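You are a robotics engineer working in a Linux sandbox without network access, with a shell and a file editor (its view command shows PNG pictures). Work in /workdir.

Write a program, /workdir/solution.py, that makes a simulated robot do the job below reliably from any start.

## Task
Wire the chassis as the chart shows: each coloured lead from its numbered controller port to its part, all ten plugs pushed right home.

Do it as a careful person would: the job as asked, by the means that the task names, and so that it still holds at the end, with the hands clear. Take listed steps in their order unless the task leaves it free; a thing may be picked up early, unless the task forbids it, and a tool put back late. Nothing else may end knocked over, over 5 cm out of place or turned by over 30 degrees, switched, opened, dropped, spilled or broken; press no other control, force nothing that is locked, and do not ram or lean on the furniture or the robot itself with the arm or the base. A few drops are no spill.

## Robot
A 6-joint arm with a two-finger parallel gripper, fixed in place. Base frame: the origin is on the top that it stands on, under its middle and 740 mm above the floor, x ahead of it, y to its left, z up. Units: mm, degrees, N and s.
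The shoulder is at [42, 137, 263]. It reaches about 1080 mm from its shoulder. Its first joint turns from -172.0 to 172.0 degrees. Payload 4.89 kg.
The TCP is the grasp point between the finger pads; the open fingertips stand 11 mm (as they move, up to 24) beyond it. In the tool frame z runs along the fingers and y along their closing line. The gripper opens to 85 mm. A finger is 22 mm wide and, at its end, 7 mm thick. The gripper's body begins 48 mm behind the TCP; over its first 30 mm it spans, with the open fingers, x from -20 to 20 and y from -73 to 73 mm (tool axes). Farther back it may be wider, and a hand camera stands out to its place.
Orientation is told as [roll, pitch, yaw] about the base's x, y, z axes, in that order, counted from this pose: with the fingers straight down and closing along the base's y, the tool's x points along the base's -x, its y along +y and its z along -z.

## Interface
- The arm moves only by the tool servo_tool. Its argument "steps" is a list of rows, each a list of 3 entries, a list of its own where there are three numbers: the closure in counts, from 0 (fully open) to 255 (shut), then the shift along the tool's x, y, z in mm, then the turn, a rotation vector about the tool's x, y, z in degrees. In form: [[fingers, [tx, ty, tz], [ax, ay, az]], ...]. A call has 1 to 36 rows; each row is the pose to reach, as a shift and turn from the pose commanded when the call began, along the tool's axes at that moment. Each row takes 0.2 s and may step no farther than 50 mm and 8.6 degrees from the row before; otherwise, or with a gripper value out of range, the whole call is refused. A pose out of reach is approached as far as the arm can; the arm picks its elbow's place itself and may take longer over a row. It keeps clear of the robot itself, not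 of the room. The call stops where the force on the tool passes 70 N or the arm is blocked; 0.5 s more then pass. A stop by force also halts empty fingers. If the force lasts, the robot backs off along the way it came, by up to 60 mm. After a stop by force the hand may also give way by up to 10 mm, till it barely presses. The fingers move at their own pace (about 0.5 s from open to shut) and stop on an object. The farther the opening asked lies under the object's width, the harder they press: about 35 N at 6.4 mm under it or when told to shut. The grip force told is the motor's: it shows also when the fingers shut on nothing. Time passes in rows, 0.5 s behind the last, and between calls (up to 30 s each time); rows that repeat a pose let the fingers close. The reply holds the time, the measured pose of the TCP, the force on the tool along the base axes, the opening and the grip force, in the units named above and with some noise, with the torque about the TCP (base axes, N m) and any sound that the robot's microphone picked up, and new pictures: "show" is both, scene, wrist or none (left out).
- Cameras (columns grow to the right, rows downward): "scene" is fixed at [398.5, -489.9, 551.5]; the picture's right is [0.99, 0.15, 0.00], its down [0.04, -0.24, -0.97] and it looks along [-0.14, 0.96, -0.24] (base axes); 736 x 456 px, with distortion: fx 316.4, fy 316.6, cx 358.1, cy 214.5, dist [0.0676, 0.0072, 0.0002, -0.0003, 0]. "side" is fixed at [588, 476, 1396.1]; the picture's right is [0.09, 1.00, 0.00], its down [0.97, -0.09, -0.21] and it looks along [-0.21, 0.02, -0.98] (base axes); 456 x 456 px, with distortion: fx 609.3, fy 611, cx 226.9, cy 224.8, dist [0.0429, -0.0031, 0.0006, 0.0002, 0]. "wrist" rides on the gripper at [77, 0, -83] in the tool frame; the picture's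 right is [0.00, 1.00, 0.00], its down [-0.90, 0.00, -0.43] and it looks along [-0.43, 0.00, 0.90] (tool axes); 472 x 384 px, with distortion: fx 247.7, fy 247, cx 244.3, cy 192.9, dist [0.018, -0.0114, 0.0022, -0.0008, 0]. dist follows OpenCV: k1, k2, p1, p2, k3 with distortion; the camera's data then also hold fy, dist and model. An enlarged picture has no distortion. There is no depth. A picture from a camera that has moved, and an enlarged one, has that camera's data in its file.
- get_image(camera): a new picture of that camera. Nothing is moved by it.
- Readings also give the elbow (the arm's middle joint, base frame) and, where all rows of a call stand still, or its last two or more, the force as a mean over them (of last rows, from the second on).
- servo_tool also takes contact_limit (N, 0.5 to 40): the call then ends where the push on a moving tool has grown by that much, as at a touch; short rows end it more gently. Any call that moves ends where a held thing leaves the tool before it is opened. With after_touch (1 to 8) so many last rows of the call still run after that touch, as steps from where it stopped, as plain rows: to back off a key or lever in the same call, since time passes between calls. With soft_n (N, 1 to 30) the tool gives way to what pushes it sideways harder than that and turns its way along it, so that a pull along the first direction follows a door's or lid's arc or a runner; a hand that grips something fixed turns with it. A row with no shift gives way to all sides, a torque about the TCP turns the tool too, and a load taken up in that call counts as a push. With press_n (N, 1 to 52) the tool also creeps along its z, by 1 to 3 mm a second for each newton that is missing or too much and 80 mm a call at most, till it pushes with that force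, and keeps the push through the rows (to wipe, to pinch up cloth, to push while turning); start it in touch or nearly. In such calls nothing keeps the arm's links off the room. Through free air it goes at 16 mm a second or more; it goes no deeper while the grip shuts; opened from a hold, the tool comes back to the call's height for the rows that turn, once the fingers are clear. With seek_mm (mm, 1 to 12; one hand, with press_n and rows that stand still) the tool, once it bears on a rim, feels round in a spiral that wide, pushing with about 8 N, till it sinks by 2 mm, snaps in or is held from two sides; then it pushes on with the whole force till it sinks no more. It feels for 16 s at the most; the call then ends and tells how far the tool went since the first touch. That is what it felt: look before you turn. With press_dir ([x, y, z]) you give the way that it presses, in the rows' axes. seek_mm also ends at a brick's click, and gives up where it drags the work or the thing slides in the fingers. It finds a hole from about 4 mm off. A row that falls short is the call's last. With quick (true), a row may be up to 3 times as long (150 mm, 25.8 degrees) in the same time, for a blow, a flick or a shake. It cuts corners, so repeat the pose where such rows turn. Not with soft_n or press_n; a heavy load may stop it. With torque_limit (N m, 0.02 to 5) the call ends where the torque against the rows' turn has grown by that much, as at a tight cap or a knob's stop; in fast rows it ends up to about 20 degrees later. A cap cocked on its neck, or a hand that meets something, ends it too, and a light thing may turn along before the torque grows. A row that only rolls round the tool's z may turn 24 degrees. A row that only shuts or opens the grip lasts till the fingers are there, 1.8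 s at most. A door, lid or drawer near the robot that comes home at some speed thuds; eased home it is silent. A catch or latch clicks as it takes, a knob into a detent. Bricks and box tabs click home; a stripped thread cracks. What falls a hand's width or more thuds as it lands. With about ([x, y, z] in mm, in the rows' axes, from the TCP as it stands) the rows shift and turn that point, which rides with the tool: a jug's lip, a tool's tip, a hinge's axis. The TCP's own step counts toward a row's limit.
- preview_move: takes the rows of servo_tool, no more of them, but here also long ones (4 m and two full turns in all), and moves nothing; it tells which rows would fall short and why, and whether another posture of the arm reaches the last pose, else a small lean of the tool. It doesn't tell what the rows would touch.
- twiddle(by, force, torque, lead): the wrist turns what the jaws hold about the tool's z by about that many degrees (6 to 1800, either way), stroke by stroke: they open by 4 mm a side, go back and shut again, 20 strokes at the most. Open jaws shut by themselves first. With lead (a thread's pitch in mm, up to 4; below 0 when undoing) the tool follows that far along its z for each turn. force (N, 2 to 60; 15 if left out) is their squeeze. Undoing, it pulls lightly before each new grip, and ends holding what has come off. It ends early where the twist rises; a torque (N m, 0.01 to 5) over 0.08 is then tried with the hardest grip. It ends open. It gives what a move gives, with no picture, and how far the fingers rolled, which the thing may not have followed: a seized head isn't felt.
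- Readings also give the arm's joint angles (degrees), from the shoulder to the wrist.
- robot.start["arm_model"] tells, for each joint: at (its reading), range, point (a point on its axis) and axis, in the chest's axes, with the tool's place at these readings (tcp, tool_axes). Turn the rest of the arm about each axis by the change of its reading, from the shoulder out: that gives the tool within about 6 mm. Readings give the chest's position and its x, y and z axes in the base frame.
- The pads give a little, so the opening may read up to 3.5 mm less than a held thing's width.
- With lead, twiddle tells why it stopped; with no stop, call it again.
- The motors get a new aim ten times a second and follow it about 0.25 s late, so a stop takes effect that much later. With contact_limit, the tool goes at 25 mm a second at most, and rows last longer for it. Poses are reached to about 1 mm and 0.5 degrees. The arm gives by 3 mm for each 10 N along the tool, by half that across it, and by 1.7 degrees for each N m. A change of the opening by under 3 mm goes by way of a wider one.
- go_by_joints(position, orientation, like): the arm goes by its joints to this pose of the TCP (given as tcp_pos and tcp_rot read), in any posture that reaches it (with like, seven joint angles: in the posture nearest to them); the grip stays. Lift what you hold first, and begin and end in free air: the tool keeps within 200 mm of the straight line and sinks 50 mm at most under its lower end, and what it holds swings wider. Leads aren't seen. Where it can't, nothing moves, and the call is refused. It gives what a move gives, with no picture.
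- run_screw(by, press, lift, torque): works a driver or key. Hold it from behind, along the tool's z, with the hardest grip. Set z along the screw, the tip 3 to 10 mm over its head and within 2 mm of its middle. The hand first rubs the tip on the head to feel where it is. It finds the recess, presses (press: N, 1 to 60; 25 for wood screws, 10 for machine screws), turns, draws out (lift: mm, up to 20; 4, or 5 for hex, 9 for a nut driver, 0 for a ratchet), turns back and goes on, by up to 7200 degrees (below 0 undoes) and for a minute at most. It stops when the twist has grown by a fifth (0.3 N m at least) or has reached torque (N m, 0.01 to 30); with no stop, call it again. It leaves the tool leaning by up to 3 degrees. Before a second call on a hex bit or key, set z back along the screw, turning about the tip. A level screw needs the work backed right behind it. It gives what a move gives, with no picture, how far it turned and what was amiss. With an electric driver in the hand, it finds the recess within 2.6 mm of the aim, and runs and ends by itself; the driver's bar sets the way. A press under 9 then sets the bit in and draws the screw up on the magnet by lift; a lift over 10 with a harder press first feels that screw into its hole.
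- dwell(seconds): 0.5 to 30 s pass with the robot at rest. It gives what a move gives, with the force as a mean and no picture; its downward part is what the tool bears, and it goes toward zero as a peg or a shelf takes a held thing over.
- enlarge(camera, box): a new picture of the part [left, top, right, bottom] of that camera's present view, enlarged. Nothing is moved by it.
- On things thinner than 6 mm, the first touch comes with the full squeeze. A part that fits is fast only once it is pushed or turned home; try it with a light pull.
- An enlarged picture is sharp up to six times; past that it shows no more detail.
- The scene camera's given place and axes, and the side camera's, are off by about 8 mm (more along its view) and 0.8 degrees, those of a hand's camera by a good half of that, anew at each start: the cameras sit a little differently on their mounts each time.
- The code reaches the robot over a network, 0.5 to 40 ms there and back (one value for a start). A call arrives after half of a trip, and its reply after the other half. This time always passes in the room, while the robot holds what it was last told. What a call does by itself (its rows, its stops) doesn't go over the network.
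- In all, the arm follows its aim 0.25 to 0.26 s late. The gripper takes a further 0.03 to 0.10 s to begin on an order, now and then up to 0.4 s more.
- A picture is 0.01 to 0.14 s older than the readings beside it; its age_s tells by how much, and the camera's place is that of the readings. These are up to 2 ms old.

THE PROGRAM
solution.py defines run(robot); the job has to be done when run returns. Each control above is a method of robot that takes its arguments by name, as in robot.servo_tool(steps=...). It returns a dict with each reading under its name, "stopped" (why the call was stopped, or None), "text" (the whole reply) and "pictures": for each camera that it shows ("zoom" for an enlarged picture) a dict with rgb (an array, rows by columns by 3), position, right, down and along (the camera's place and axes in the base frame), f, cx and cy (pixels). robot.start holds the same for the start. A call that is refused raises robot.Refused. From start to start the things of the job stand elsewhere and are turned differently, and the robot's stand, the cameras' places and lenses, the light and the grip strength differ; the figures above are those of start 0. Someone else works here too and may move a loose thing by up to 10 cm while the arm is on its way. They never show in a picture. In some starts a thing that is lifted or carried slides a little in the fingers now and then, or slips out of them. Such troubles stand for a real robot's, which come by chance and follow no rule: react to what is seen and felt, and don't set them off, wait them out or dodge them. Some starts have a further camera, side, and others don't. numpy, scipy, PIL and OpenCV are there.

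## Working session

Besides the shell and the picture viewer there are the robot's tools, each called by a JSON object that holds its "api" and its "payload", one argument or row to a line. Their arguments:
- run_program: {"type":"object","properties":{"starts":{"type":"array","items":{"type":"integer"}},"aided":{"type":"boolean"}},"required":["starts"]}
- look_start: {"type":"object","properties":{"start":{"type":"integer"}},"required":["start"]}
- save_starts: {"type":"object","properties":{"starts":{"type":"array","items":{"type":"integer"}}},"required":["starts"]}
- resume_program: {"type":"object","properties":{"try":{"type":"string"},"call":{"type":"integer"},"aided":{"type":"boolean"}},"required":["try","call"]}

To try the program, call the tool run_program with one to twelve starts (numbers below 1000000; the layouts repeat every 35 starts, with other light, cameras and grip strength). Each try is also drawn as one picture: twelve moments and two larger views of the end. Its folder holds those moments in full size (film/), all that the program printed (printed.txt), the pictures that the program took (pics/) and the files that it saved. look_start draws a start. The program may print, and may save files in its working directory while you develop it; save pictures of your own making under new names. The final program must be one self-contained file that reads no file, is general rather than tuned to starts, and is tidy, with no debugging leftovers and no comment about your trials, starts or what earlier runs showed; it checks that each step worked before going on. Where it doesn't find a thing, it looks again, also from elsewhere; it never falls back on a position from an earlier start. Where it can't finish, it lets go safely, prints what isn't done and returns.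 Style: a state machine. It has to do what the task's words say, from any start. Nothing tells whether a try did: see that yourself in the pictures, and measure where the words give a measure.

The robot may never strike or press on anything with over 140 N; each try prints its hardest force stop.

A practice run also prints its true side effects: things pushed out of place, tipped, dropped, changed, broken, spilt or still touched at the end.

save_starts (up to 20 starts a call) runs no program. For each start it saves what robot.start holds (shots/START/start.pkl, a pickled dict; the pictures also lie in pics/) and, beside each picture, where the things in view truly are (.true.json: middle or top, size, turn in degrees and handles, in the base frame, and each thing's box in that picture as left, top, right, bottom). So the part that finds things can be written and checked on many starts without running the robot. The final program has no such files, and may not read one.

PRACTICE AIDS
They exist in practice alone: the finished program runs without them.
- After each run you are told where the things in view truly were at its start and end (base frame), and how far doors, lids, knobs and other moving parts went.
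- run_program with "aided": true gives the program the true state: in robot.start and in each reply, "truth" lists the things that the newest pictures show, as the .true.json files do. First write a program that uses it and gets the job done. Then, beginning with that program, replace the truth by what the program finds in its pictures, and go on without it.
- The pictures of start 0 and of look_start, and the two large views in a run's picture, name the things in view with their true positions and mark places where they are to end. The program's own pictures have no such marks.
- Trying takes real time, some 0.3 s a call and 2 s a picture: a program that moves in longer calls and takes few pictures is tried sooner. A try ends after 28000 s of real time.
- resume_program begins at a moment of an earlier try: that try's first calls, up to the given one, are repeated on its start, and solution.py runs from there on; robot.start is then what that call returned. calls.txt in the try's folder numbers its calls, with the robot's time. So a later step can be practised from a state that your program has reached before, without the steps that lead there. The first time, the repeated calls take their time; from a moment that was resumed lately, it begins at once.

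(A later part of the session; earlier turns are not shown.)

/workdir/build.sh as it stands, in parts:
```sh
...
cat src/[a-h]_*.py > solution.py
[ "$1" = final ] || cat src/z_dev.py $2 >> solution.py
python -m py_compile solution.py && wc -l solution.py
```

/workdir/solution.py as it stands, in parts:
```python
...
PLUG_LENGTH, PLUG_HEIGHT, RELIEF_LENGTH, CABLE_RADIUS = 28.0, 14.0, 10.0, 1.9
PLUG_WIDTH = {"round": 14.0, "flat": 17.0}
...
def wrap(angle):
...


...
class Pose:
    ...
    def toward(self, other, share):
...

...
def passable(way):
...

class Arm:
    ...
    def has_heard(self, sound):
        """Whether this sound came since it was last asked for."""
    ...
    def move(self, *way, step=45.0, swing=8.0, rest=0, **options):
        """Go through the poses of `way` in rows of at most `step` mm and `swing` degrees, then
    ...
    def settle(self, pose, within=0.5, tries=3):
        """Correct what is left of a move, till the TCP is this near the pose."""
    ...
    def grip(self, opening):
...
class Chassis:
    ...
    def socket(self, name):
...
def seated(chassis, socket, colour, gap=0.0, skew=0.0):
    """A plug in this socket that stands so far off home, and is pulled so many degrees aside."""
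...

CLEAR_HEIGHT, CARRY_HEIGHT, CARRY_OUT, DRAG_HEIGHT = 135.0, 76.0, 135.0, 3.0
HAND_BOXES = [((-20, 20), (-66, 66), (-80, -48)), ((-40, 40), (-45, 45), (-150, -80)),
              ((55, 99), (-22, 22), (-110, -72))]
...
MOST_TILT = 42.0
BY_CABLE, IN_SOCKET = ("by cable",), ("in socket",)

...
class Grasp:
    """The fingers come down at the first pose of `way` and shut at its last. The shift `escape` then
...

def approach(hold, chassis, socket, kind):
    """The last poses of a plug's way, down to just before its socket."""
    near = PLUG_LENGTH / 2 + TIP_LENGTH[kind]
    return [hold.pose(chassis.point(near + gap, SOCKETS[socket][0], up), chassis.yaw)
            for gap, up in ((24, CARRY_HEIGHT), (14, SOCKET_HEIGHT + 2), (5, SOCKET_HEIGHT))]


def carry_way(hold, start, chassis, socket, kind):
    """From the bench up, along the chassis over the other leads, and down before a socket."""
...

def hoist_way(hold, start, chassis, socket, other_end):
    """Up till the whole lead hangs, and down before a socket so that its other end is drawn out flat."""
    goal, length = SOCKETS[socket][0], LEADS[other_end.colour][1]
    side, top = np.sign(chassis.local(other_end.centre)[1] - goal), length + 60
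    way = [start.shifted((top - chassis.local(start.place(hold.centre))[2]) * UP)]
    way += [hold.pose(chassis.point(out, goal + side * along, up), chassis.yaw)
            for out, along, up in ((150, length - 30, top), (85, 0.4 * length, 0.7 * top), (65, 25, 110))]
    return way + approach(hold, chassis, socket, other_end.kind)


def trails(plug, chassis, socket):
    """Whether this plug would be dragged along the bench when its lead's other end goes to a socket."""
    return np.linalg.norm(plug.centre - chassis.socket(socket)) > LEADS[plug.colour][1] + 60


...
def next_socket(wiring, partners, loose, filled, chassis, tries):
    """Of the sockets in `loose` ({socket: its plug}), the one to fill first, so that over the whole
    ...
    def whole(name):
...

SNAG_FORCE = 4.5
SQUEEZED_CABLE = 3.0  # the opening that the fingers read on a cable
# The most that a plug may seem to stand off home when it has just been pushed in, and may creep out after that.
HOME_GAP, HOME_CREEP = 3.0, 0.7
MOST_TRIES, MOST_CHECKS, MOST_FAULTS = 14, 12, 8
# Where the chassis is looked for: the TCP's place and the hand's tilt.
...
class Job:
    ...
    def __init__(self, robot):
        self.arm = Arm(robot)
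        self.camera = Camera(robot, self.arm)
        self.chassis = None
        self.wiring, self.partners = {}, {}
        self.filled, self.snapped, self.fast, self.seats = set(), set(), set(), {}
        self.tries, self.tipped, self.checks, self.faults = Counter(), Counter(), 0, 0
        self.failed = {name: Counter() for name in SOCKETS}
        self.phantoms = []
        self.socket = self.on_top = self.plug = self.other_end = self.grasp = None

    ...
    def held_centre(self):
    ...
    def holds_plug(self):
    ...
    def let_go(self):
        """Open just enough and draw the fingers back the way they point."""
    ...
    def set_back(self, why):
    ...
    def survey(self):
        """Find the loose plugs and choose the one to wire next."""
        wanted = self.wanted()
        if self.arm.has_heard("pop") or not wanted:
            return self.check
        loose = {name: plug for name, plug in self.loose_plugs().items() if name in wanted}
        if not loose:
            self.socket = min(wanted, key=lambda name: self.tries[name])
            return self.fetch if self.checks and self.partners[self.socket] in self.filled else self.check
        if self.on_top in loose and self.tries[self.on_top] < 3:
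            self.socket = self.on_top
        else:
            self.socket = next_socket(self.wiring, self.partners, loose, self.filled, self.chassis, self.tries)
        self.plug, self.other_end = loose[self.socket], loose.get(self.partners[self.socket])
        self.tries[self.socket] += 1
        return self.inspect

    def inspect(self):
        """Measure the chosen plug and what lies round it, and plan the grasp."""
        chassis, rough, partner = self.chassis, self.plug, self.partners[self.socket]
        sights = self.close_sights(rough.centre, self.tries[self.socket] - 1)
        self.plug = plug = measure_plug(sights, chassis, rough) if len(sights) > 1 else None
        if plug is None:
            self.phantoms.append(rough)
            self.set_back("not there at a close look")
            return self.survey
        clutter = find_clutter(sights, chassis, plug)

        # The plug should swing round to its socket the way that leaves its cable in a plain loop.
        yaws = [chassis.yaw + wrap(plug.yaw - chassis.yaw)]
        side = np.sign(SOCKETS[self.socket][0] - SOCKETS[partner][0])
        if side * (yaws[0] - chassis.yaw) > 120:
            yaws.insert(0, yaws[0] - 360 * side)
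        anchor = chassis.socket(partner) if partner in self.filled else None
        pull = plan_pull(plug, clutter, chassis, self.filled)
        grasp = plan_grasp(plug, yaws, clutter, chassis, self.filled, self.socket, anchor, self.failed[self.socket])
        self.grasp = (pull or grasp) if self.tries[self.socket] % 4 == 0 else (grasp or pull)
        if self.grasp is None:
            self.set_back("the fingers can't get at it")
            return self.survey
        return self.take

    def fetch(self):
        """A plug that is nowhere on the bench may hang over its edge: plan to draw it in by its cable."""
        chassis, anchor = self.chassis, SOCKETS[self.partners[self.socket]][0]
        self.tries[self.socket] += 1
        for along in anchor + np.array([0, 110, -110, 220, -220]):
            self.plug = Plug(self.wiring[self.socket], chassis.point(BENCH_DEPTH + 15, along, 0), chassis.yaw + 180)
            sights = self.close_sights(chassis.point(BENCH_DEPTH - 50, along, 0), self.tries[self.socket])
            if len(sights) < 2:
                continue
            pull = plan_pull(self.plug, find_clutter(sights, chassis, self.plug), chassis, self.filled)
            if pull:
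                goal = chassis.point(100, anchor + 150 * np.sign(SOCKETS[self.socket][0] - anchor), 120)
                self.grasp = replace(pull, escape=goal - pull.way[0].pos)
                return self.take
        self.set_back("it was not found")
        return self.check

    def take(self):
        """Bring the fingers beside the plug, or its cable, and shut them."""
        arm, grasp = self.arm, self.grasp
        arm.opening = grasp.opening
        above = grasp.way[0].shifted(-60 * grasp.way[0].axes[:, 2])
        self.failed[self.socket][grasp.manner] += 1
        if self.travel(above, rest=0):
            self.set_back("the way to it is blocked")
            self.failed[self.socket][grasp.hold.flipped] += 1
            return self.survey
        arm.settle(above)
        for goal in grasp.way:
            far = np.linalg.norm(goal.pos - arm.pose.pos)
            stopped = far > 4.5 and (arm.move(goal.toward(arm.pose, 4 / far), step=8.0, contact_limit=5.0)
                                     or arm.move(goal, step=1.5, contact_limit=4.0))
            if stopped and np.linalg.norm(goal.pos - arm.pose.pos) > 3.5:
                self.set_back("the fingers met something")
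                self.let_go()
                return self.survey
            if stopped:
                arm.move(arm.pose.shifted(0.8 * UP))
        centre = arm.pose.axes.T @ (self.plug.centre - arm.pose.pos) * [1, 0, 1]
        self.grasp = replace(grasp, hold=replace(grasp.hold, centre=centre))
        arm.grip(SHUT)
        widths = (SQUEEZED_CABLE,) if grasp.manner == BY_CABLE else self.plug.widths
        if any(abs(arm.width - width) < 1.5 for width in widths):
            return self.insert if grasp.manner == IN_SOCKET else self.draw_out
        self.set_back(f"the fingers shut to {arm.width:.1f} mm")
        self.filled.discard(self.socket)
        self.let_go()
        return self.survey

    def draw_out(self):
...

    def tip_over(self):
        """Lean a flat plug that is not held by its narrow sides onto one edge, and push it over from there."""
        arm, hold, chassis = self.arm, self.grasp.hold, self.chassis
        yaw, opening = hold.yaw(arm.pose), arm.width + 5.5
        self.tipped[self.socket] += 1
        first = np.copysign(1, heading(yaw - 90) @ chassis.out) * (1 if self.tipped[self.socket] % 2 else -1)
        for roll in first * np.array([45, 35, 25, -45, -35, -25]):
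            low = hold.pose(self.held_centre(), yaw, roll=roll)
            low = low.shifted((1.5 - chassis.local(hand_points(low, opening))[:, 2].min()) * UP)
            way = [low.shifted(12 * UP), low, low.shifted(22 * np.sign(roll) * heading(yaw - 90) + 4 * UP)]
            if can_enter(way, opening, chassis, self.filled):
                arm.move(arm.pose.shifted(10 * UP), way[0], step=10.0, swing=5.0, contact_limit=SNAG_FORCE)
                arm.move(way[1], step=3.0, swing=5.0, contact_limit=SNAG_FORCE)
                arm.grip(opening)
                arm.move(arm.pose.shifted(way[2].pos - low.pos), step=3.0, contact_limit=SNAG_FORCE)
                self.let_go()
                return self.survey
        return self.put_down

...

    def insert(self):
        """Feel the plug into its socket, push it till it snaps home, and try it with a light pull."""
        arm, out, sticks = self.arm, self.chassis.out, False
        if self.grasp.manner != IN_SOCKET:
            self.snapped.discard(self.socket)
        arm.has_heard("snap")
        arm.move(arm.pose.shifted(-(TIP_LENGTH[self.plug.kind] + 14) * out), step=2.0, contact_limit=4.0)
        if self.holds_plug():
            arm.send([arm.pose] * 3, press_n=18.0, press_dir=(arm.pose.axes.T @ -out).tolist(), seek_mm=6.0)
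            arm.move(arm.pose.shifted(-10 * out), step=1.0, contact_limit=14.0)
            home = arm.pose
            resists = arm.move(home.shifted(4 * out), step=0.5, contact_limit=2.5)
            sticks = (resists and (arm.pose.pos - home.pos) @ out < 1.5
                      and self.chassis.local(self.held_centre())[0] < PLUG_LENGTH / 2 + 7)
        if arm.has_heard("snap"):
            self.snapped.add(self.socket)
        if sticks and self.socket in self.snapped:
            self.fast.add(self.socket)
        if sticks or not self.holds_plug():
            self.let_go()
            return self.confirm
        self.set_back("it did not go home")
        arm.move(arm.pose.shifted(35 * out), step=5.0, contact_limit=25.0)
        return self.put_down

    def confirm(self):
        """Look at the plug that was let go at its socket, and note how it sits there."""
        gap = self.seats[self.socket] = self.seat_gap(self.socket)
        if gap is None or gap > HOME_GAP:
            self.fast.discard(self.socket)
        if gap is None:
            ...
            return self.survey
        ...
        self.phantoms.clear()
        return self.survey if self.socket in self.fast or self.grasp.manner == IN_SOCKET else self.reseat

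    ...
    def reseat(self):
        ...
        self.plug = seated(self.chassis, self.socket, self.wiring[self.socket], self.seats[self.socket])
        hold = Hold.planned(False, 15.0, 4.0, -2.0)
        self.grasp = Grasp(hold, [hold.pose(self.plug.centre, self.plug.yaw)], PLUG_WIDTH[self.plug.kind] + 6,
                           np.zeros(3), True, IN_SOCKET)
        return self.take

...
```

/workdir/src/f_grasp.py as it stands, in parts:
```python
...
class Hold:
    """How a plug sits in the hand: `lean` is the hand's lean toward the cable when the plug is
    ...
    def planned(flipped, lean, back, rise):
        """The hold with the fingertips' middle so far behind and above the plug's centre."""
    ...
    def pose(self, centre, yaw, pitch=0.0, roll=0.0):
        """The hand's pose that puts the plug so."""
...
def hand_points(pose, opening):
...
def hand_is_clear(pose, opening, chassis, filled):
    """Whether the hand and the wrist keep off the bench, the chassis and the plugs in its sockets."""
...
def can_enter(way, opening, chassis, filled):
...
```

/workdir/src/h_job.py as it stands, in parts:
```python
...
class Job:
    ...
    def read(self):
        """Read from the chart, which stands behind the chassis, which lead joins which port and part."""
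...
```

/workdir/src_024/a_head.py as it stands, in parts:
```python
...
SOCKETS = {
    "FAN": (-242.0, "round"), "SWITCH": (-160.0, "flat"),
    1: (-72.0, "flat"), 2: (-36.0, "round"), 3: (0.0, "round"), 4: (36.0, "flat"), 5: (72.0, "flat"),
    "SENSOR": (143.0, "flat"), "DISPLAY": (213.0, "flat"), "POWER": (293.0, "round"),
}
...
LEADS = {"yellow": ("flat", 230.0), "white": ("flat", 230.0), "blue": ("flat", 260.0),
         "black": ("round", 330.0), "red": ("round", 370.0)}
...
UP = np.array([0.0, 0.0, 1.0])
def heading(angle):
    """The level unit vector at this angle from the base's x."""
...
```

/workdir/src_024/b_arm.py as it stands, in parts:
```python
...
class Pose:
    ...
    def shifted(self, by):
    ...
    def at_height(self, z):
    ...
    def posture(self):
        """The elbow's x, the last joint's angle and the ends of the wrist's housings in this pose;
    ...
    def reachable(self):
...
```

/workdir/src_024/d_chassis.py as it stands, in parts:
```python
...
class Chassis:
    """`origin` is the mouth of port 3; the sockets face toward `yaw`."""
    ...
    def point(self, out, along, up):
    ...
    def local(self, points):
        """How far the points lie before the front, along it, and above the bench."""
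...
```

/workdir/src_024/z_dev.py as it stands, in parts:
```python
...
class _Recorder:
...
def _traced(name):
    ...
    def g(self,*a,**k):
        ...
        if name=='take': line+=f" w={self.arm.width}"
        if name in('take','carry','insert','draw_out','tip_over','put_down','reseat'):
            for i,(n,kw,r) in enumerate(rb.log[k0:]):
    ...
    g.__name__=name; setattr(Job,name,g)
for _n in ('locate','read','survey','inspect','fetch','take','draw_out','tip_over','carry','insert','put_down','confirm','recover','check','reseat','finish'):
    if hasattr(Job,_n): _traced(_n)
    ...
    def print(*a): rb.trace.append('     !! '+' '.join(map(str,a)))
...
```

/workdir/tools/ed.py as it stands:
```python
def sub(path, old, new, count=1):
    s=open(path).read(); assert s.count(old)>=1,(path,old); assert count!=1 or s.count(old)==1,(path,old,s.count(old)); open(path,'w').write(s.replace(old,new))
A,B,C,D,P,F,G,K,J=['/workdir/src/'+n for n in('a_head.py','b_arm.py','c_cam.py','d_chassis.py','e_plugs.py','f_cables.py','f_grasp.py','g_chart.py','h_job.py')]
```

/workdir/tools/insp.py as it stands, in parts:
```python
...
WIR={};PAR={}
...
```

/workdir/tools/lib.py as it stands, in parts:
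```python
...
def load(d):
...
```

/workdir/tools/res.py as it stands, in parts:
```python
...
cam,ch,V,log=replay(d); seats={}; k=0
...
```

View /workdir/view/m.png

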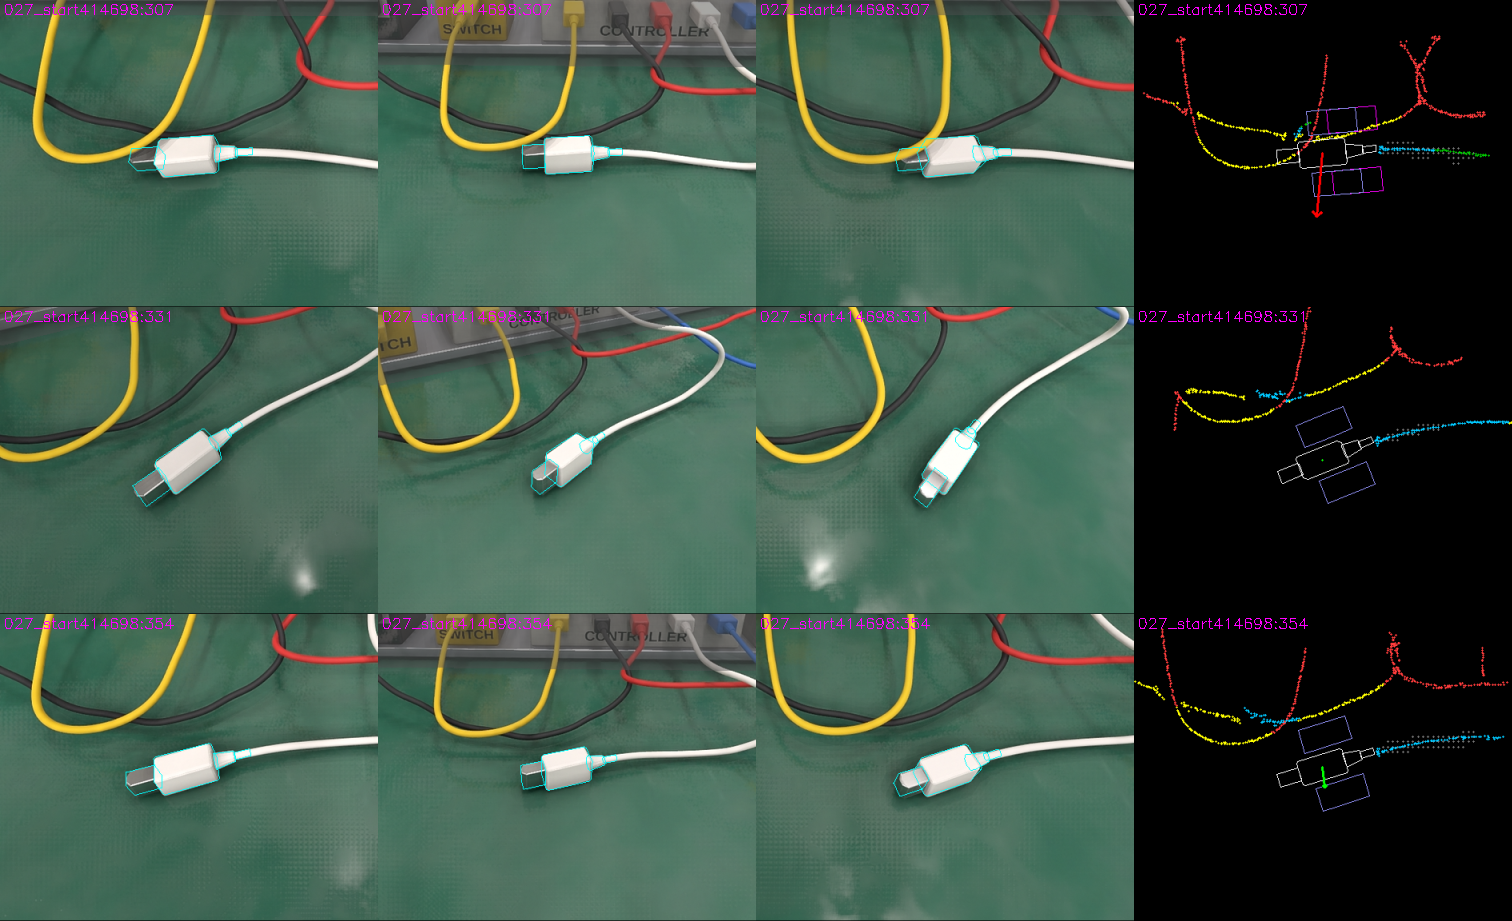

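```bash
cd /workdir; cat > tools/tips.py <<'E'
exec(open('/workdir/tools/insp.py').read().split("if __name__")[0])
import pickle,glob,sys
for d in sorted(glob.glob('/workdir/runs/'+sys.argv[1])):
    try: tr=open(d+'/trace.txt').read().split('\n')
    except: continue
    if not any('tip_over->' in l for l in tr): continue
    L=pickle.load(open(d+'/log.pkl','rb'))
    for i,l in enumerate(tr):
        if 'tip_over->survey' in l:
            k=int(l.split()[0]); k2=int(tr[i+1].split()[0]); ins=[m for m in tr[:i] if 'inspect->' in m][-1].split('cpu=')[1].split()[1:3]
            def tp(j):
                r=L[j][2]; T=[t for t in r.get('truth',[]) if t['name']==ins[1]+' plug']
                return min(T,key=lambda t:np.linalg.norm(np.array(t['centre'])-L[k][2]['tcp_pos']))['centre'] if T else None
            r=L[k+1][2]; R=Rotation.from_euler('xyz',r['tcp_rot'],degrees=True).as_matrix(); up=R[:,2]
            nxt=[m for m in tr[i:] if 'take->' in m][:1]
            print(d[14:],k,ins,'w',L[k][2]['grip_width'],'before',tp(k-3),'low',tp(k+1),'after',tp(k2-1),'hand leans',up.round(2),'next w',nxt[0].split('w=')[1][:4] if nxt else None)
E
python tools/tips.py '02*' | cut -c1-200
```

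```text
020_start46 20 ['1', 'yellow'] w 14.0 before [408.0, 424.0, 11.0] low [405.0, 425.0, 16.0] after [393.0, 427.0, 9.0] hand leans [ 0.68 -0.25  0.68] next w 17.2
023_start23 159 ['1', 'yellow'] w 22.1 before [421.0, 538.0, 17.0] low [423.0, 537.0, 20.0] after [385.0, 513.0, 8.0] hand leans [ 0.65 -0.34  0.68] next w 13.9
023_start31 155 ['1', 'yellow'] w 21.8 before [419.0, 534.0, 16.0] low [419.0, 535.0, 21.0] after [377.0, 508.0, 8.0] hand leans [ 0.65 -0.34  0.68] next w 14.1
024_start73 128 ['1', 'yellow'] w 14.6 before [422.0, 529.0, 12.0] low [420.0, 528.0, 19.0] after [402.0, 515.0, 11.0] hand leans [ 0.62 -0.38  0.69] next w 17.3
024_start79 165 ['1', 'yellow'] w 14.0 before [413.0, 534.0, 15.0] low [411.0, 532.0, 17.0] after [383.0, 524.0, 9.0] hand leans [ 0.66 -0.32  0.68] next w 17.1
024_start80 191 ['4', 'white'] w 13.9 before [420.0, 441.0, 11.0] low [422.0, 441.0, 18.0] after [391.0, 451.0, 9.0] hand leans [0.61 0.4  0.69] next w 17.3
025_start124 158 ['1', 'yellow'] w 22.1 before [418.0, 531.0, 13.0] low [417.0, 529.0, 23.0] after [389.0, 510.0, 8.0] hand leans [ 0.65 -0.33  0.68] next w 16.8
026_start136 161 ['1', 'yellow'] w 21.1 before [419.0, 536.0, 16.0] low [420.0, 535.0, 21.0] after [376.0, 511.0, 8.0] hand leans [ 0.65 -0.33  0.68] next w 17.1
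027_start36773 162 ['1', 'yellow'] w 22.1 before [422.0, 535.0, 15.0] low [422.0, 536.0, 22.0] after [384.0, 512.0, 8.0] hand leans [ 0.65 -0.34  0.68] next w 17.0
027_start414698 342 ['SENSOR', 'white'] w 13.8 before [380.0, 432.0, 9.0] low [380.0, 432.0, 17.0] after [371.0, 433.0, 9.0] hand leans [0.53 0.5  0.69] next w 13.9
027_start414698 368 ['SENSOR', 'white'] w 13.9 before [371.0, 433.0, 9.0] low [383.0, 433.0, 15.0] after [363.0, 439.0, 9.0] hand leans [-0.45  0.01  0.9 ] next w 2.6
027_start414698 418 ['SENSOR', 'white'] w 14.0 before [363.0, 439.0, 9.0] low [375.0, 440.0, 16.0] after [356.0, 444.0, 9.0] hand leans [0.58 0.44 0.69] next w 13.7
027_start414698 463 ['SENSOR', 'white'] w 14.2 before [380.0, 429.0, 9.0] low [380.0, 430.0, 15.0] after [359.0, 432.0, 9.0] hand leans [-0.5   0.26  0.82] next w 2.7
027_start414698 514 ['SENSOR', 'white'] w 13.8 before [359.0, 433.0, 9.0] low [371.0, 434.0, 19.0] after [343.0, 447.0, 9.0] hand leans [0.53 0.55 0.64] next w 14.1
027_start414698 566 ['SENSOR', 'white'] w 13.9 before [377.0, 438.0, 9.0] low [377.0, 438.0, 16.0] after [358.0, 437.0, 9.0] hand leans [-0.47  0.1   0.88] next w 2.8
027_start414698 615 ['SENSOR', 'white'] w 14.1 before [357.0, 437.0, 9.0] low [369.0, 438.0, 16.0] after [354.0, 442.0, 9.0] hand leans [0.6  0.41 0.69] next w 13.9
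027_start414698 639 ['SENSOR', 'white'] w 13.9 before [354.0, 442.0, 9.0] low [364.0, 446.0, 15.0] after [356.0, 444.0, 9.0] hand leans [0.66 0.28 0.7 ] next w 17.1
027_start795350 100 ['1', 'yellow'] w 14.8 before [422.0, 524.0, 11.0] low [421.0, 514.0, 15.0] after [407.0, 507.0, 9.0] hand leans [ 0.62 -0.38  0.68] next w 17.0
027_start795350 221 ['4', 'white'] w 14.0 before [421.0, 441.0, 12.0] low [421.0, 441.0, 20.0] after [390.0, 448.0, 9.0] hand leans [0.63 0.37 0.69] next w 16.5
```

```bash
cd /workdir; cat > /tmp/a.py <<'E'
exec(open('/workdir/tools/insp.py').read().split("if __name__")[0])
ch=Chassis(np.array([214.5,498,48.]),0.)
filled={'FAN','SWITCH',1,2,3,4,5,'DISPLAY','POWER'}
for centre,yaw0,flip in (((383,434,12),107,True),((420,535,12),-97,False),((330,434,12),107,True),((330,600,12),-97,False),((400,700,12),-97,False)):
  print(centre,yaw0)
  for fl in (flip,):
   for lean in (8,15):
    hold=Hold.planned(fl,lean,1,-3)
    s=''
    for turn_ in (0,20,40,60,80):
        yaw=yaw0-np.sign(yaw0)*turn_
        sign=-np.copysign(1,heading(yaw0-90)@ch.out)
        low=hold.pose(np.array(centre,float),yaw,roll=45*sign)
        low=low.shifted((1.5-ch.local(hand_points(low,19.5))[:,2].min())*UP)
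        way=[low.shifted(12*UP),low,low.shifted(22*sign*heading(yaw-90)+4*UP)]
        p=[w.posture() for w in way+[way[0].at_height(135)]]
        s+=f" | {turn_}: "+('none' if any(q is None for q in p) else f"elbow {min(q[0] for q in p):.0f} roll {p[1][1]:.0f} clear {all(hand_is_clear(w,19.5,ch,filled) for w in way)}")+f" {'OK' if can_enter(way,19.5,ch,filled) else ''}"
    print('  ',lean,s)
E
python /tmp/a.py
```

```text
(383, 434, 12) 107
   8  | 0: elbow 79 roll -60 clear False  | 20: elbow 57 roll -32 clear False  | 40: elbow 55 roll -3 clear False  | 60: elbow 71 roll 22 clear True OK | 80: elbow 101 roll 41 clear True OK
   15  | 0: elbow 67 roll -54 clear False  | 20: elbow 53 roll -24 clear False  | 40: elbow 60 roll 4 clear True OK | 60: elbow 84 roll 26 clear True OK | 80: elbow 118 roll 43 clear True OK
(420, 535, 12) -97
   8  | 0: elbow 84 roll -39 clear False  | 20: elbow 111 roll -62 clear False  | 40: elbow 146 roll -82 clear False  | 60: elbow 178 roll -103 clear False  | 80: elbow 197 roll -127 clear False 
   15  | 0: elbow 96 roll -44 clear False  | 20: elbow 129 roll -65 clear False  | 40: elbow 167 roll -85 clear False  | 60: elbow 195 roll -107 clear False  | 80: elbow 205 roll -133 clear True OK
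(330, 434, 12) 107
   8  | 0: elbow 45 roll -53 clear False  | 20: elbow 26 roll -25 clear False  | 40: elbow 26 roll 4 clear False  | 60: elbow 45 roll 27 clear False  | 80: elbow 74 roll 45 clear False 
   15  | 0: elbow 33 roll -47 clear False  | 20: elbow 23 roll -17 clear False  | 40: elbow 33 roll 10 clear False  | 60: elbow 58 roll 31 clear False  | 80: elbow 91 roll 46 clear False 
(330, 600, 12) -97
   8  | 0: elbow 28 roll -26 clear False  | 20: elbow 49 roll -51 clear False  | 40: elbow 81 roll -72 clear False  | 60: elbow 118 roll -92 clear False  | 80: elbow 148 roll -114 clear False 
   15  | 0: elbow 36 roll -32 clear False  | 20: elbow 63 roll -55 clear False  | 40: elbow 101 roll -75 clear False  | 60: elbow 139 roll -96 clear False  | 80: elbow 162 roll -119 clear False 
(400, 700, 12) -97
   8  | 0: elbow 62 roll -29 clear False  | 20: elbow 80 roll -53 clear False  | 40: elbow 108 roll -73 clear False  | 60: elbow 141 roll -92 clear False  | 80: elbow 171 roll -112 clear False 
   15  | 0: elbow 68 roll -35 clear False  | 20: elbow 92 roll -56 clear False  | 40: elbow 125 roll -75 clear False  | 60: elbow 159 roll -94 clear False  | 80: elbow 186 roll -116 clear False 
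```

```bash
cd /workdir; cat > /tmp/a.py <<'E'
exec(open('/workdir/tools/insp.py').read().split("if __name__")[0])
ch=Chassis(np.array([214.5,498,48.]),0.)
hold=Hold.planned(False,15.,4.,-2.)
for s in SOCKETS:
    c=WIR[s]; L=LEADS[c][1]; goal=SOCKETS[s][0]; tw=np.sign(SOCKETS[PAR[s]][0]-goal)
    line=f"{str(s):8}{c:7}"
    for out in (60,110):
        line+=f" up{out}:"+''.join(str(int(hold.pose(ch.point(out,goal,L+e),0).reachable())) for e in (60,120,170,220))
    for side in (tw,-tw):
        top=L+60
        line+=f" | side{side:+.0f} "+''.join(str(int(hold.pose(ch.point(o,goal+side*a,u),0).reachable())) for o,a,u in ((150,L-30,top),(150,0.7*L,top),(150,0.4*L,top),(150,0,top),(85,.4*L,.7*top),(65,25,110)))
    print(line)
E
python /tmp/a.py; python - <<'E'
import glob,re
for f in sorted(glob.glob('/workdir/runs/02[3-7]*/trace.txt')):
    t=open(f).read()
    n=t.count('its lead caught'); 
    import collections
    c=collections.Counter(re.findall(r'survey->inspect cpu=\d+ (\w+)',t))
    if n or max(c.values())>2: print(f[14:-10],'caught',n,{k:v for k,v in c.items() if v>1})
E
```

```text
FAN     black   up60:0000 up110:1111 | side+1 111111 | side-1 000101
SWITCH  yellow  up60:1111 up110:1111 | side+1 111111 | side-1 001111
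1       yellow  up60:1111 up110:1111 | side-1 111111 | side+1 111111
2       black   up60:1111 up110:1111 | side-1 011111 | side+1 011111
3       red     up60:1111 up110:1111 | side+1 001111 | side-1 011111
4       white   up60:1111 up110:1111 | side+1 111111 | side-1 111111
5       blue    up60:1111 up110:1111 | side+1 011111 | side-1 111111
SENSOR  white   up60:1111 up110:1111 | side-1 111111 | side+1 001111
DISPLAY blue    up60:1110 up110:1100 | side-1 111111 | side+1 000111
POWER   red     up60:0000 up110:0000 | side-1 111011 | side+1 000001
023_start21 caught 0 {'1': 3}
023_start50 caught 0 {'SWITCH': 14, '1': 4, '2': 3, '3': 3, '4': 2}
024_start85 caught 0 {'1': 9}
025_start106 caught 0 {'SENSOR': 3}
026_start133 caught 0 {'2': 3}
027_start414698 caught 0 {'SENSOR': 14}
027_start717900 caught 14 {'POWER': 14}
```

```bash
cd /workdir; python - <<'E'
import pickle,cv2,numpy as np
L=pickle.load(open('runs/027_start717900/log.pkl','rb'))
idx=[i for i,(n,kw,r) in enumerate(L) if r.get('pictures') and 'wrist' in r['pictures'] and abs(r['pictures']['wrist']['position'][1]-515)<25 and r['pictures']['wrist']['position'][0]>440]
print(idx)
ims=[]
for i in idx[1:7]:
    im=cv2.imdecode(L[i][2]['pictures']['wrist']['rgb'],1)[...,::-1].copy()[100:320,70:420]; im=cv2.resize(im,None,fx=1.35,fy=1.35,interpolation=cv2.INTER_CUBIC); cv2.putText(im,str(i),(5,25),0,.8,(255,0,255),2); ims.append(im)
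cv2.imwrite('view/m.png',np.vstack([np.hstack(ims[k:k+3]) for k in (0,3)]))
E
ls -d runs/022* runs/021*; grep -h fetch runs/022*/trace.txt | head -3; cat tools/res.py; cat /tmp/stop.py
```

```text
[3, 20, 51, 81, 130, 161, 192, 220, 249, 279, 312, 353, 387, 419, 447, 475, 505, 531, 556, 584, 612, 638, 667, 700]
runs/021_start53
runs/022_start46
  22 t=194 survey->fetch cpu=11 2 black [261.6 359.9   6.9] y-5 p-1 r-1
  49 t=199 fetch->take cpu=1
"""python tools/res.py RUN CALL  -> /tmp/res.py: a dev snippet that restores the job's state at a survey's beginning"""
exec(open('/workdir/tools/replay.py').read())
import re
d,call='runs/'+sys.argv[1],int(sys.argv[2])
cam,ch,V,log=replay(d); seats={}; k=0
for l in open(d+'/trace.txt'):
    m=re.match(r'\s*(\d+) t=',l)
    if m:
        if int(m[1])>call: break
    m=re.match(r'\s+g(\w+)=(\S+)',l)
    if m:
        n=int(m[1]) if m[1].isdigit() else m[1]
        if m[2]=='None': seats.pop(n,None)
        else: seats[n]=float(m[2])
open('/tmp/res.py','w').write(f'''
_run0=run
def run(robot):
    p=robot.get_image(camera="wrist")["pictures"]; r=robot.dwell(seconds=0.5); r["pictures"]=p
    try: robot.start=r
    except Exception: robot.start.update(r)
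    _run0(robot)
def _loc(self):
    self.camera.set_error(np.array({cam.error.tolist()})); self.chassis=Chassis(np.array({ch.origin.tolist()}),{float(ch.yaw)})
    for port,colour,part in [(1,"yellow","SWITCH"),(2,"black","FAN"),(3,"red","POWER"),(4,"white","SENSOR"),(5,"blue","DISPLAY")]:
        self.wiring.update({{port:colour,part:colour}}); self.partners.update({{port:part,part:port}})
    self.seats={seats!r}; self.filled=set(self.seats); self.fast=set(self.seats); self.snapped=set(self.seats)
    return self.survey
Job.locate=_loc
''')
print(seats)
_sv=Job.survey
def _s(self):
    self.n=getattr(self,'n',0)+1
    if STOP(self): return None
    return _sv(self)
_s.__name__='survey'; Job.survey=_s
```

View /workdir/view/m.png

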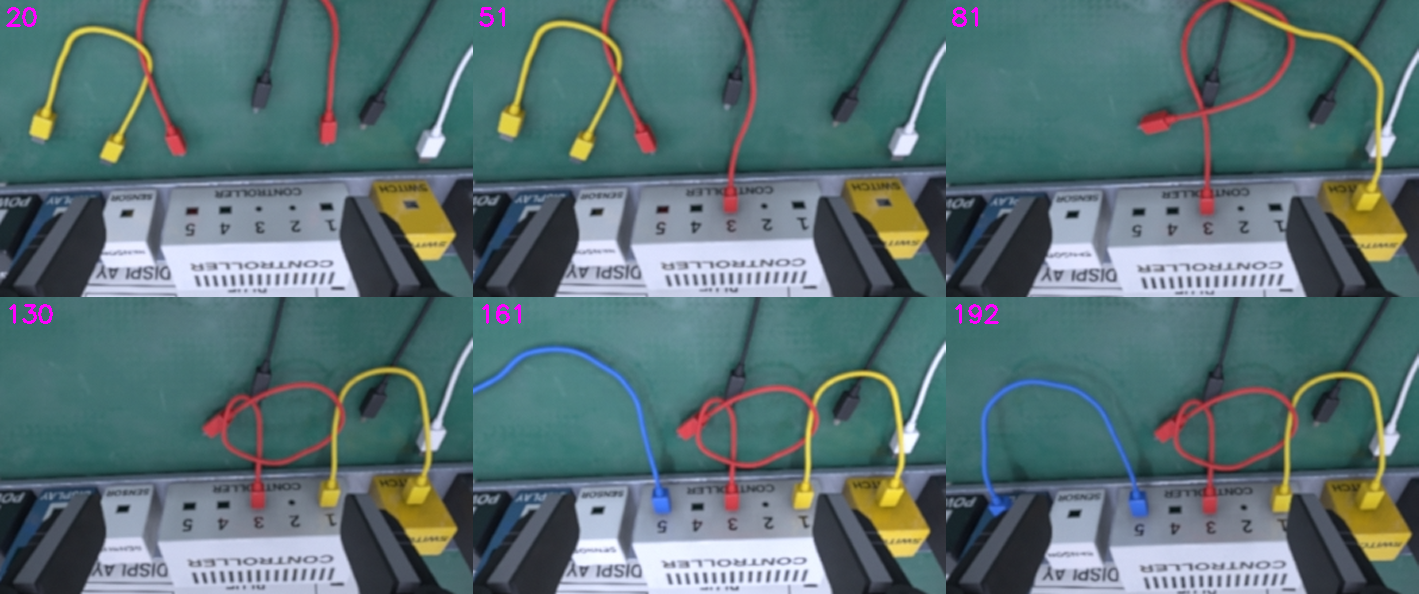

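```bash
cd /workdir; python - <<'E'
exec(open('tools/ed.py').read())
sub(G,'BY_CABLE, IN_SOCKET = ("by cable",), ("in socket",)','BY_CABLE, TO_RESEAT, TO_UNPLUG = ("by cable",), ("to reseat",), ("to unplug",)')
s=open(G).read()
a=s.index("def hoist_way("); b=s.index("def trails(")
s=s[:a]+'''def lay_way(hold, chassis, socket, colour, side, share=1.0):
    """Down before a socket with a hanging lead, so that its other end is drawn out flat toward a side,
    by this share of its length."""
    goal, (kind, length) = SOCKETS[socket][0], LEADS[colour]
    top = length + HOIST_EXTRA
    way = [hold.pose(chassis.point(out, goal + side * share * along, up), chassis.yaw)
           for out, along, up in ((150, length - 30, top), (85, 0.4 * length, 0.7 * top), (65, 25, 110))]
    return way + approach(hold, chassis, socket, kind)


def hoist_way(hold, start, chassis, socket, other_end):
    """From the bench up till the whole lead hangs, and down before a socket; None where it is out of reach."""
    side = np.sign(chassis.local(other_end.centre)[1] - SOCKETS[socket][0])
    rise = LEADS[other_end.colour][1] + HOIST_EXTRA - chassis.local(start.place(hold.centre))[2]
    way = [start.shifted(rise * UP)] + lay_way(hold, chassis, socket, other_end.colour, side)
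    return way if passable([start] + way) else None


def rehang_way(hold, start, chassis, socket, colour, partner):
    """From a socket up till the whole lead hangs well above the others, and back to that socket;
    None where it is out of reach."""
    goal, top = SOCKETS[socket][0], LEADS[colour][1] + REHANG_EXTRA
    side = np.sign(SOCKETS[partner][0] - goal)
    for share, inward in itertools.product((1.0, 0.8, 0.6, 0.4), (0, 60, 120, 180, 240)):
        way = [hold.pose(chassis.point(*place), chassis.yaw)
               for place in ((85, goal, 130), (110, goal - np.sign(goal) * inward, top))]
        way += lay_way(hold, chassis, socket, colour, side, share)
        if passable([start] + way):
            return way
    return None


def outstretched(chassis, anchor, colour, side):
    """The centre and the yaw of a plug that is drawn out nearly straight from the socket of its other end."""
    out = STRETCH_OUT - PLUG_LENGTH - RELIEF_LENGTH
    along = side * min(np.sqrt((LEADS[colour][1] + 5) ** 2 - out ** 2), out)
    return (chassis.point(STRETCH_OUT, SOCKETS[anchor][0] + along, PLUG_HEIGHT),
            chassis.yaw + np.degrees(np.arctan2(-along, -out)))


'''+s[b:]
open(G,'w').write(s)
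sub(G,"CLEAR_HEIGHT, CARRY_HEIGHT, CARRY_OUT, DRAG_HEIGHT = 135.0, 76.0, 135.0, 3.0\n",
"""CLEAR_HEIGHT, CARRY_HEIGHT, CARRY_OUT, DRAG_HEIGHT, STRETCH_OUT = 135.0, 76.0, 135.0, 3.0, 220.0
# How much higher than its length a lead is lifted: off the bench, and out of the other leads' loops.
HOIST_EXTRA, REHANG_EXTRA = 60.0, 170.0
""")
sub(G,'''def approach(hold''','''def grasp_in_socket(plug, manner):
    hold = Hold.planned(False, 15.0, 4.0, -2.0)
    return Grasp(hold, [hold.pose(plug.centre, plug.yaw)], PLUG_WIDTH[plug.kind] + 6, np.zeros(3), True, manner)


def approach(hold''')

sub(J,"MOST_TRIES, MOST_CHECKS, MOST_FAULTS = 14, 12, 8","MOST_TRIES, MOST_HITCHES, MOST_CHECKS, MOST_FAULTS = 20, 6, 12, 8")
sub(J,"self.tries, self.tipped, self.checks, self.faults = Counter(), Counter(), 0, 0",
      "self.tries, self.hitches, self.tipped = Counter(), Counter(), Counter()\n        self.checks = self.faults = 0")
s=open(J).read()
a=s.index("        if not loose:\n"); b=s.index("    def inspect(self):")
s=s[:a]+'''        if not loose:
            self.socket = min(wanted, key=lambda name: self.tries[name])
            return self.unplug if self.checks and self.partners[self.socket] in self.filled else self.check
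        if self.on_top in loose and self.hitches[self.on_top] < 3:
            self.socket = self.on_top
        else:
            self.socket = next_socket(self.wiring, self.partners, loose, self.filled, self.chassis, self.tries)
        if self.hitches[self.socket] >= MOST_HITCHES and self.partners[self.socket] in self.filled:
            return self.unplug
        self.plug, self.other_end = loose[self.socket], loose.get(self.partners[self.socket])
        self.tries[self.socket] += 1
        self.hitches[self.socket] += 1
        return self.inspect

'''+s[b:]
a=s.index("    def fetch(self):"); b=s.index("    def take(self):")
s=s[:a]+'''    def unplug(self):
        """A plug that is tangled, trapped or nowhere to be seen is got back by its lead: plan to take
        hold of the end that is already wired."""
        self.set_back("its lead has to be lifted out by the other end")
        self.tries[self.socket] += 1
        self.hitches[self.socket] = 0
        self.failed[self.socket].clear()
        self.socket = self.partners[self.socket]
        self.plug = seated(self.chassis, self.socket, self.wiring[self.socket], self.seats[self.socket])
        self.grasp = grasp_in_socket(self.plug, TO_UNPLUG)
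        return self.take

'''+s[b:]
a=s.index("    def tip_over(self):"); b=s.index("    def insert(self):")
s=s[:a]+'''    def pull_out(self):
        """Draw the held plug straight out of its socket."""
        arm = self.arm
        stopped = arm.move(arm.pose.shifted(32 * self.chassis.out), step=2.0, contact_limit=PULL_FORCE)
        arm.has_heard("pop")
        if stopped or not self.holds_plug():
            self.set_back("it did not come out")
            self.fast.discard(self.socket)
            self.let_go()
            return self.confirm
        self.filled.discard(self.socket)
        self.fast.discard(self.socket)
        return self.carry

    def tip_over(self):
        """Lean a flat plug that is not held by its narrow sides onto one edge, and push it over from there.
        If it has rolled back before, first draw its cable straight, which takes the twist out of it."""
        arm, hold, chassis, partner = self.arm, self.grasp.hold, self.chassis, self.partners[self.socket]
        here, opening = (self.held_centre(), hold.yaw(arm.pose)), arm.width + 5.5
        self.tipped[self.socket] += 1
        sense = np.copysign(1, heading(here[1] - 90) @ chassis.out) * (1 if self.tipped[self.socket] % 2 else -1)
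        choices = [(here, sense * roll) for roll in (45, 35, 25, -45, -35, -25)]
        if self.tipped[self.socket] > 1 and partner in self.filled:
            near = np.copysign(1, chassis.local(here[0])[1] - SOCKETS[partner][0])
            choices[:0] = [(outstretched(chassis, partner, self.plug.colour, side), sense * roll)
                           for side in (near, -near) for roll in (45, 35, 25)]
        for (centre, yaw), roll in choices:
            low = hold.pose(centre, here[1] + wrap(yaw - here[1]), roll=roll)
            low = low.shifted((1.5 - chassis.local(hand_points(low, opening))[:, 2].min()) * UP)
            way = [low.shifted(12 * UP), low, low.shifted(22 * np.sign(roll) * heading(yaw - 90) + 4 * UP)]
            if can_enter(way, opening, chassis, self.filled) and passable([arm.pose, way[0]]):
                if arm.move(arm.pose.shifted(10 * UP), way[0], step=10.0, swing=5.0, contact_limit=SNAG_FORCE):
                    break
                arm.move(way[1], step=3.0, swing=5.0, contact_limit=SNAG_FORCE)
                arm.grip(opening)
                arm.move(arm.pose.shifted(way[2].pos - low.pos), step=3.0, contact_limit=SNAG_FORCE)
                self.let_go()
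                return self.survey
        return self.put_down

    def carry(self):
        """Bring the plug before its socket. A lead that is tangled, or would trail through the others,
        is lifted whole."""
        arm, start, chassis, hold = self.arm, self.arm.pose, self.chassis, self.grasp.hold
        way = carry_way(hold, start, chassis, self.socket, self.plug.kind)
        if self.grasp.manner == TO_UNPLUG:
            self.on_top = self.partners[self.socket]
            way = rehang_way(hold, start, chassis, self.socket, self.plug.colour, self.on_top) or way
        elif self.other_end and trails(self.other_end, chassis, self.socket):
            self.on_top = self.partners[self.socket]
            way = hoist_way(hold, start, chassis, self.socket, self.other_end) or way
        stopped = arm.move(*way, step=15.0, swing=6.0, contact_limit=SNAG_FORCE)
        if not self.holds_plug():
            self.set_back("it slipped out of the fingers")
            self.let_go()
            return self.survey
        if stopped:
            self.set_back("its lead caught on something")
            self.hitches[self.socket] += MOST_HITCHES // 2 - 1
            arm.move(arm.pose.toward(start.at_height(arm.pose.pos[2]), 0.25), step=15.0, contact_limit=SNAG_FORCE)
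            return self.put_down
        arm.settle(way[-1], within=0.4)
        return self.insert

'''+s[b:]
open(J,'w').write(s)
sub(J,"SNAG_FORCE = 4.5\n","SNAG_FORCE, PULL_FORCE = 4.5, 30.0\n")
sub(J,'''        arm, grasp = self.arm, self.grasp
        arm.opening = grasp.opening
''','''        arm, grasp = self.arm, self.grasp
        onward, back = {TO_RESEAT: (self.insert, self.confirm),
                        TO_UNPLUG: (self.pull_out, self.confirm)}.get(grasp.manner, (self.draw_out, self.survey))
        arm.opening = grasp.opening
''')
sub(J,'''            self.failed[self.socket][grasp.hold.flipped] += 1
            return self.survey
''','''            self.failed[self.socket][grasp.hold.flipped] += 1
            return back
''')
sub(J,'''                self.set_back("the fingers met something")
                self.let_go()
                return self.survey
''','''                self.set_back("the fingers met something")
                self.let_go()
                return back
''')
sub(J,'''            return self.insert if grasp.manner == IN_SOCKET else self.draw_out
        self.set_back(f"the fingers shut to {arm.width:.1f} mm")
        self.filled.discard(self.socket)
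        self.let_go()
        return self.survey
''','''            return onward
        self.set_back(f"the fingers shut to {arm.width:.1f} mm")
        self.let_go()
        return back
''')
sub(J,"if self.grasp.manner != IN_SOCKET:","if self.grasp.manner != TO_RESEAT:")
sub(J,"self.grasp.manner == IN_SOCKET else self.reseat","self.grasp.manner == TO_RESEAT else self.reseat")
sub(J,'''        hold = Hold.planned(False, 15.0, 4.0, -2.0)
        self.grasp = Grasp(hold, [hold.pose(self.plug.centre, self.plug.yaw)], PLUG_WIDTH[self.plug.kind] + 6,
                           np.zeros(3), True, IN_SOCKET)
''','''        self.grasp = grasp_in_socket(self.plug, TO_RESEAT)
''')
sub('src/z_dev.py',"'inspect','fetch','take'","'inspect','unplug','pull_out','take'")
sub('src/z_dev.py',"if name in('take','carry'","if name in('take','pull_out','carry'")
E
grep -n "IN_SOCKET\|BENCH_DEPTH\|hoist_way" src/[a-h]*.py tools/*.py | cut -c1-140; ./build.sh; awk 'length>120{print FILENAME":"FNR": "length}' src/[a-h]_*.py
cat > /tmp/a.py <<'E'
exec(open('/workdir/tools/insp.py').read().split("if __name__")[0])
ch=Chassis(np.array([214.5,498,48.]),0.)
for s in SOCKETS:
    p=seated(ch,s,WIR[s]); g=grasp_in_socket(p,TO_UNPLUG); st=g.way[0].shifted(32*ch.out)
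    w=rehang_way(g.hold,st,ch,s,WIR[s],PAR[s]); print(s,g.way[0].reachable(),w and [ch.local(q.place(g.hold.centre)).round().tolist() for q in w[:4]])
E
python /tmp/a.py; tail -12 runs/022_start46/solution.py; head -8 runs/022_start46/trace.txt | cut -c1-150; head -3 runs/022_start46/calls.txt
```

```text
src/a_head.py:29:BENCH_DEPTH = 275.0  # before the chassis' front
src/e_plugs.py:207:        if 12 < out < BENCH_DEPTH + 5 and -520 < along < 540:
src/f_grasp.py:111:def hoist_way(hold, start, chassis, socket, other_end):
src/h_job.py:344:            way = hoist_way(hold, start, chassis, self.socket, self.other_end) or way
1770 solution.py
FAN True [[85.0, -242.0, 130.0], [110.0, -182.0, 500.0], [150.0, 58.0, 390.0], [85.0, -110.0, 273.0]]
SWITCH True [[85.0, -160.0, 130.0], [110.0, -160.0, 400.0], [150.0, 40.0, 290.0], [85.0, -68.0, 203.0]]
1 True [[85.0, -72.0, 130.0], [110.0, -72.0, 400.0], [150.0, -272.0, 290.0], [85.0, -164.0, 203.0]]
2 True [[85.0, -36.0, 130.0], [110.0, -36.0, 500.0], [150.0, -276.0, 390.0], [85.0, -142.0, 273.0]]
3 True [[85.0, 0.0, 130.0], [110.0, 0.0, 540.0], [150.0, 136.0, 430.0], [85.0, 59.0, 301.0]]
4 True [[85.0, 36.0, 130.0], [110.0, 36.0, 400.0], [150.0, 236.0, 290.0], [85.0, 128.0, 203.0]]
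5 True [[85.0, 72.0, 130.0], [110.0, 72.0, 430.0], [150.0, 210.0, 320.0], [85.0, 134.0, 224.0]]
SENSOR True [[85.0, 143.0, 130.0], [110.0, 143.0, 400.0], [150.0, -57.0, 290.0], [85.0, 51.0, 203.0]]
DISPLAY True [[85.0, 213.0, 130.0], [110.0, 153.0, 430.0], [150.0, -17.0, 320.0], [85.0, 109.0, 224.0]]
POWER True [[85.0, 293.0, 130.0], [110.0, 53.0, 540.0], [150.0, -47.0, 430.0], [85.0, 145.0, 301.0]]
    self.checks=1
    for n in SOCKETS:
        if n!=2: self.tries[n]=99
    return _l2(self)
Job.locate=_l3
_c0=Job.carry
def _c1(self):
    if getattr(self,'thrown',0): return _c0(self)
    self.thrown=1; arm,ch,h=self.arm,self.chassis,self.grasp.hold
    arm.move(arm.pose.shifted(60*UP),h.pose(ch.point(230,-60,70),-70),h.pose(ch.point(310,-120,60),-130),h.pose(ch.point(355,-180,30),-165),step=15.0,swing=6.0,contact_limit=4.5)
    self.let_go(); return self.survey
_c1.__name__='carry'; Job.carry=_c1
   1 t=102 survey->inspect cpu=4 2 black [253.5 362.4   6.9] y-8 p0 r0
   8 t=108 inspect->take cpu=7 2 black [261.6 359.9   6.9] y-5 p-1 r-1 true [262.0, 359.0, 7.0] -6 90 | flip=0 roll=0 (15, 1.8, 0, 0) open=21 free=1 e
  14 t=122 take->draw_out cpu=0 w=14.0
  19 t=122 draw_out->carry cpu=0
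  22 t=194 survey->fetch cpu=11 2 black [261.6 359.9   6.9] y-5 p-1 r-1
  49 t=199 fetch->take cpu=1
  55 t=209 take->draw_out cpu=0 w=3.1
  59 t=222 draw_out->survey cpu=0
1 4.0 s servo_tool
2 7.3 s servo_tool
3 7.3 s get_image
```

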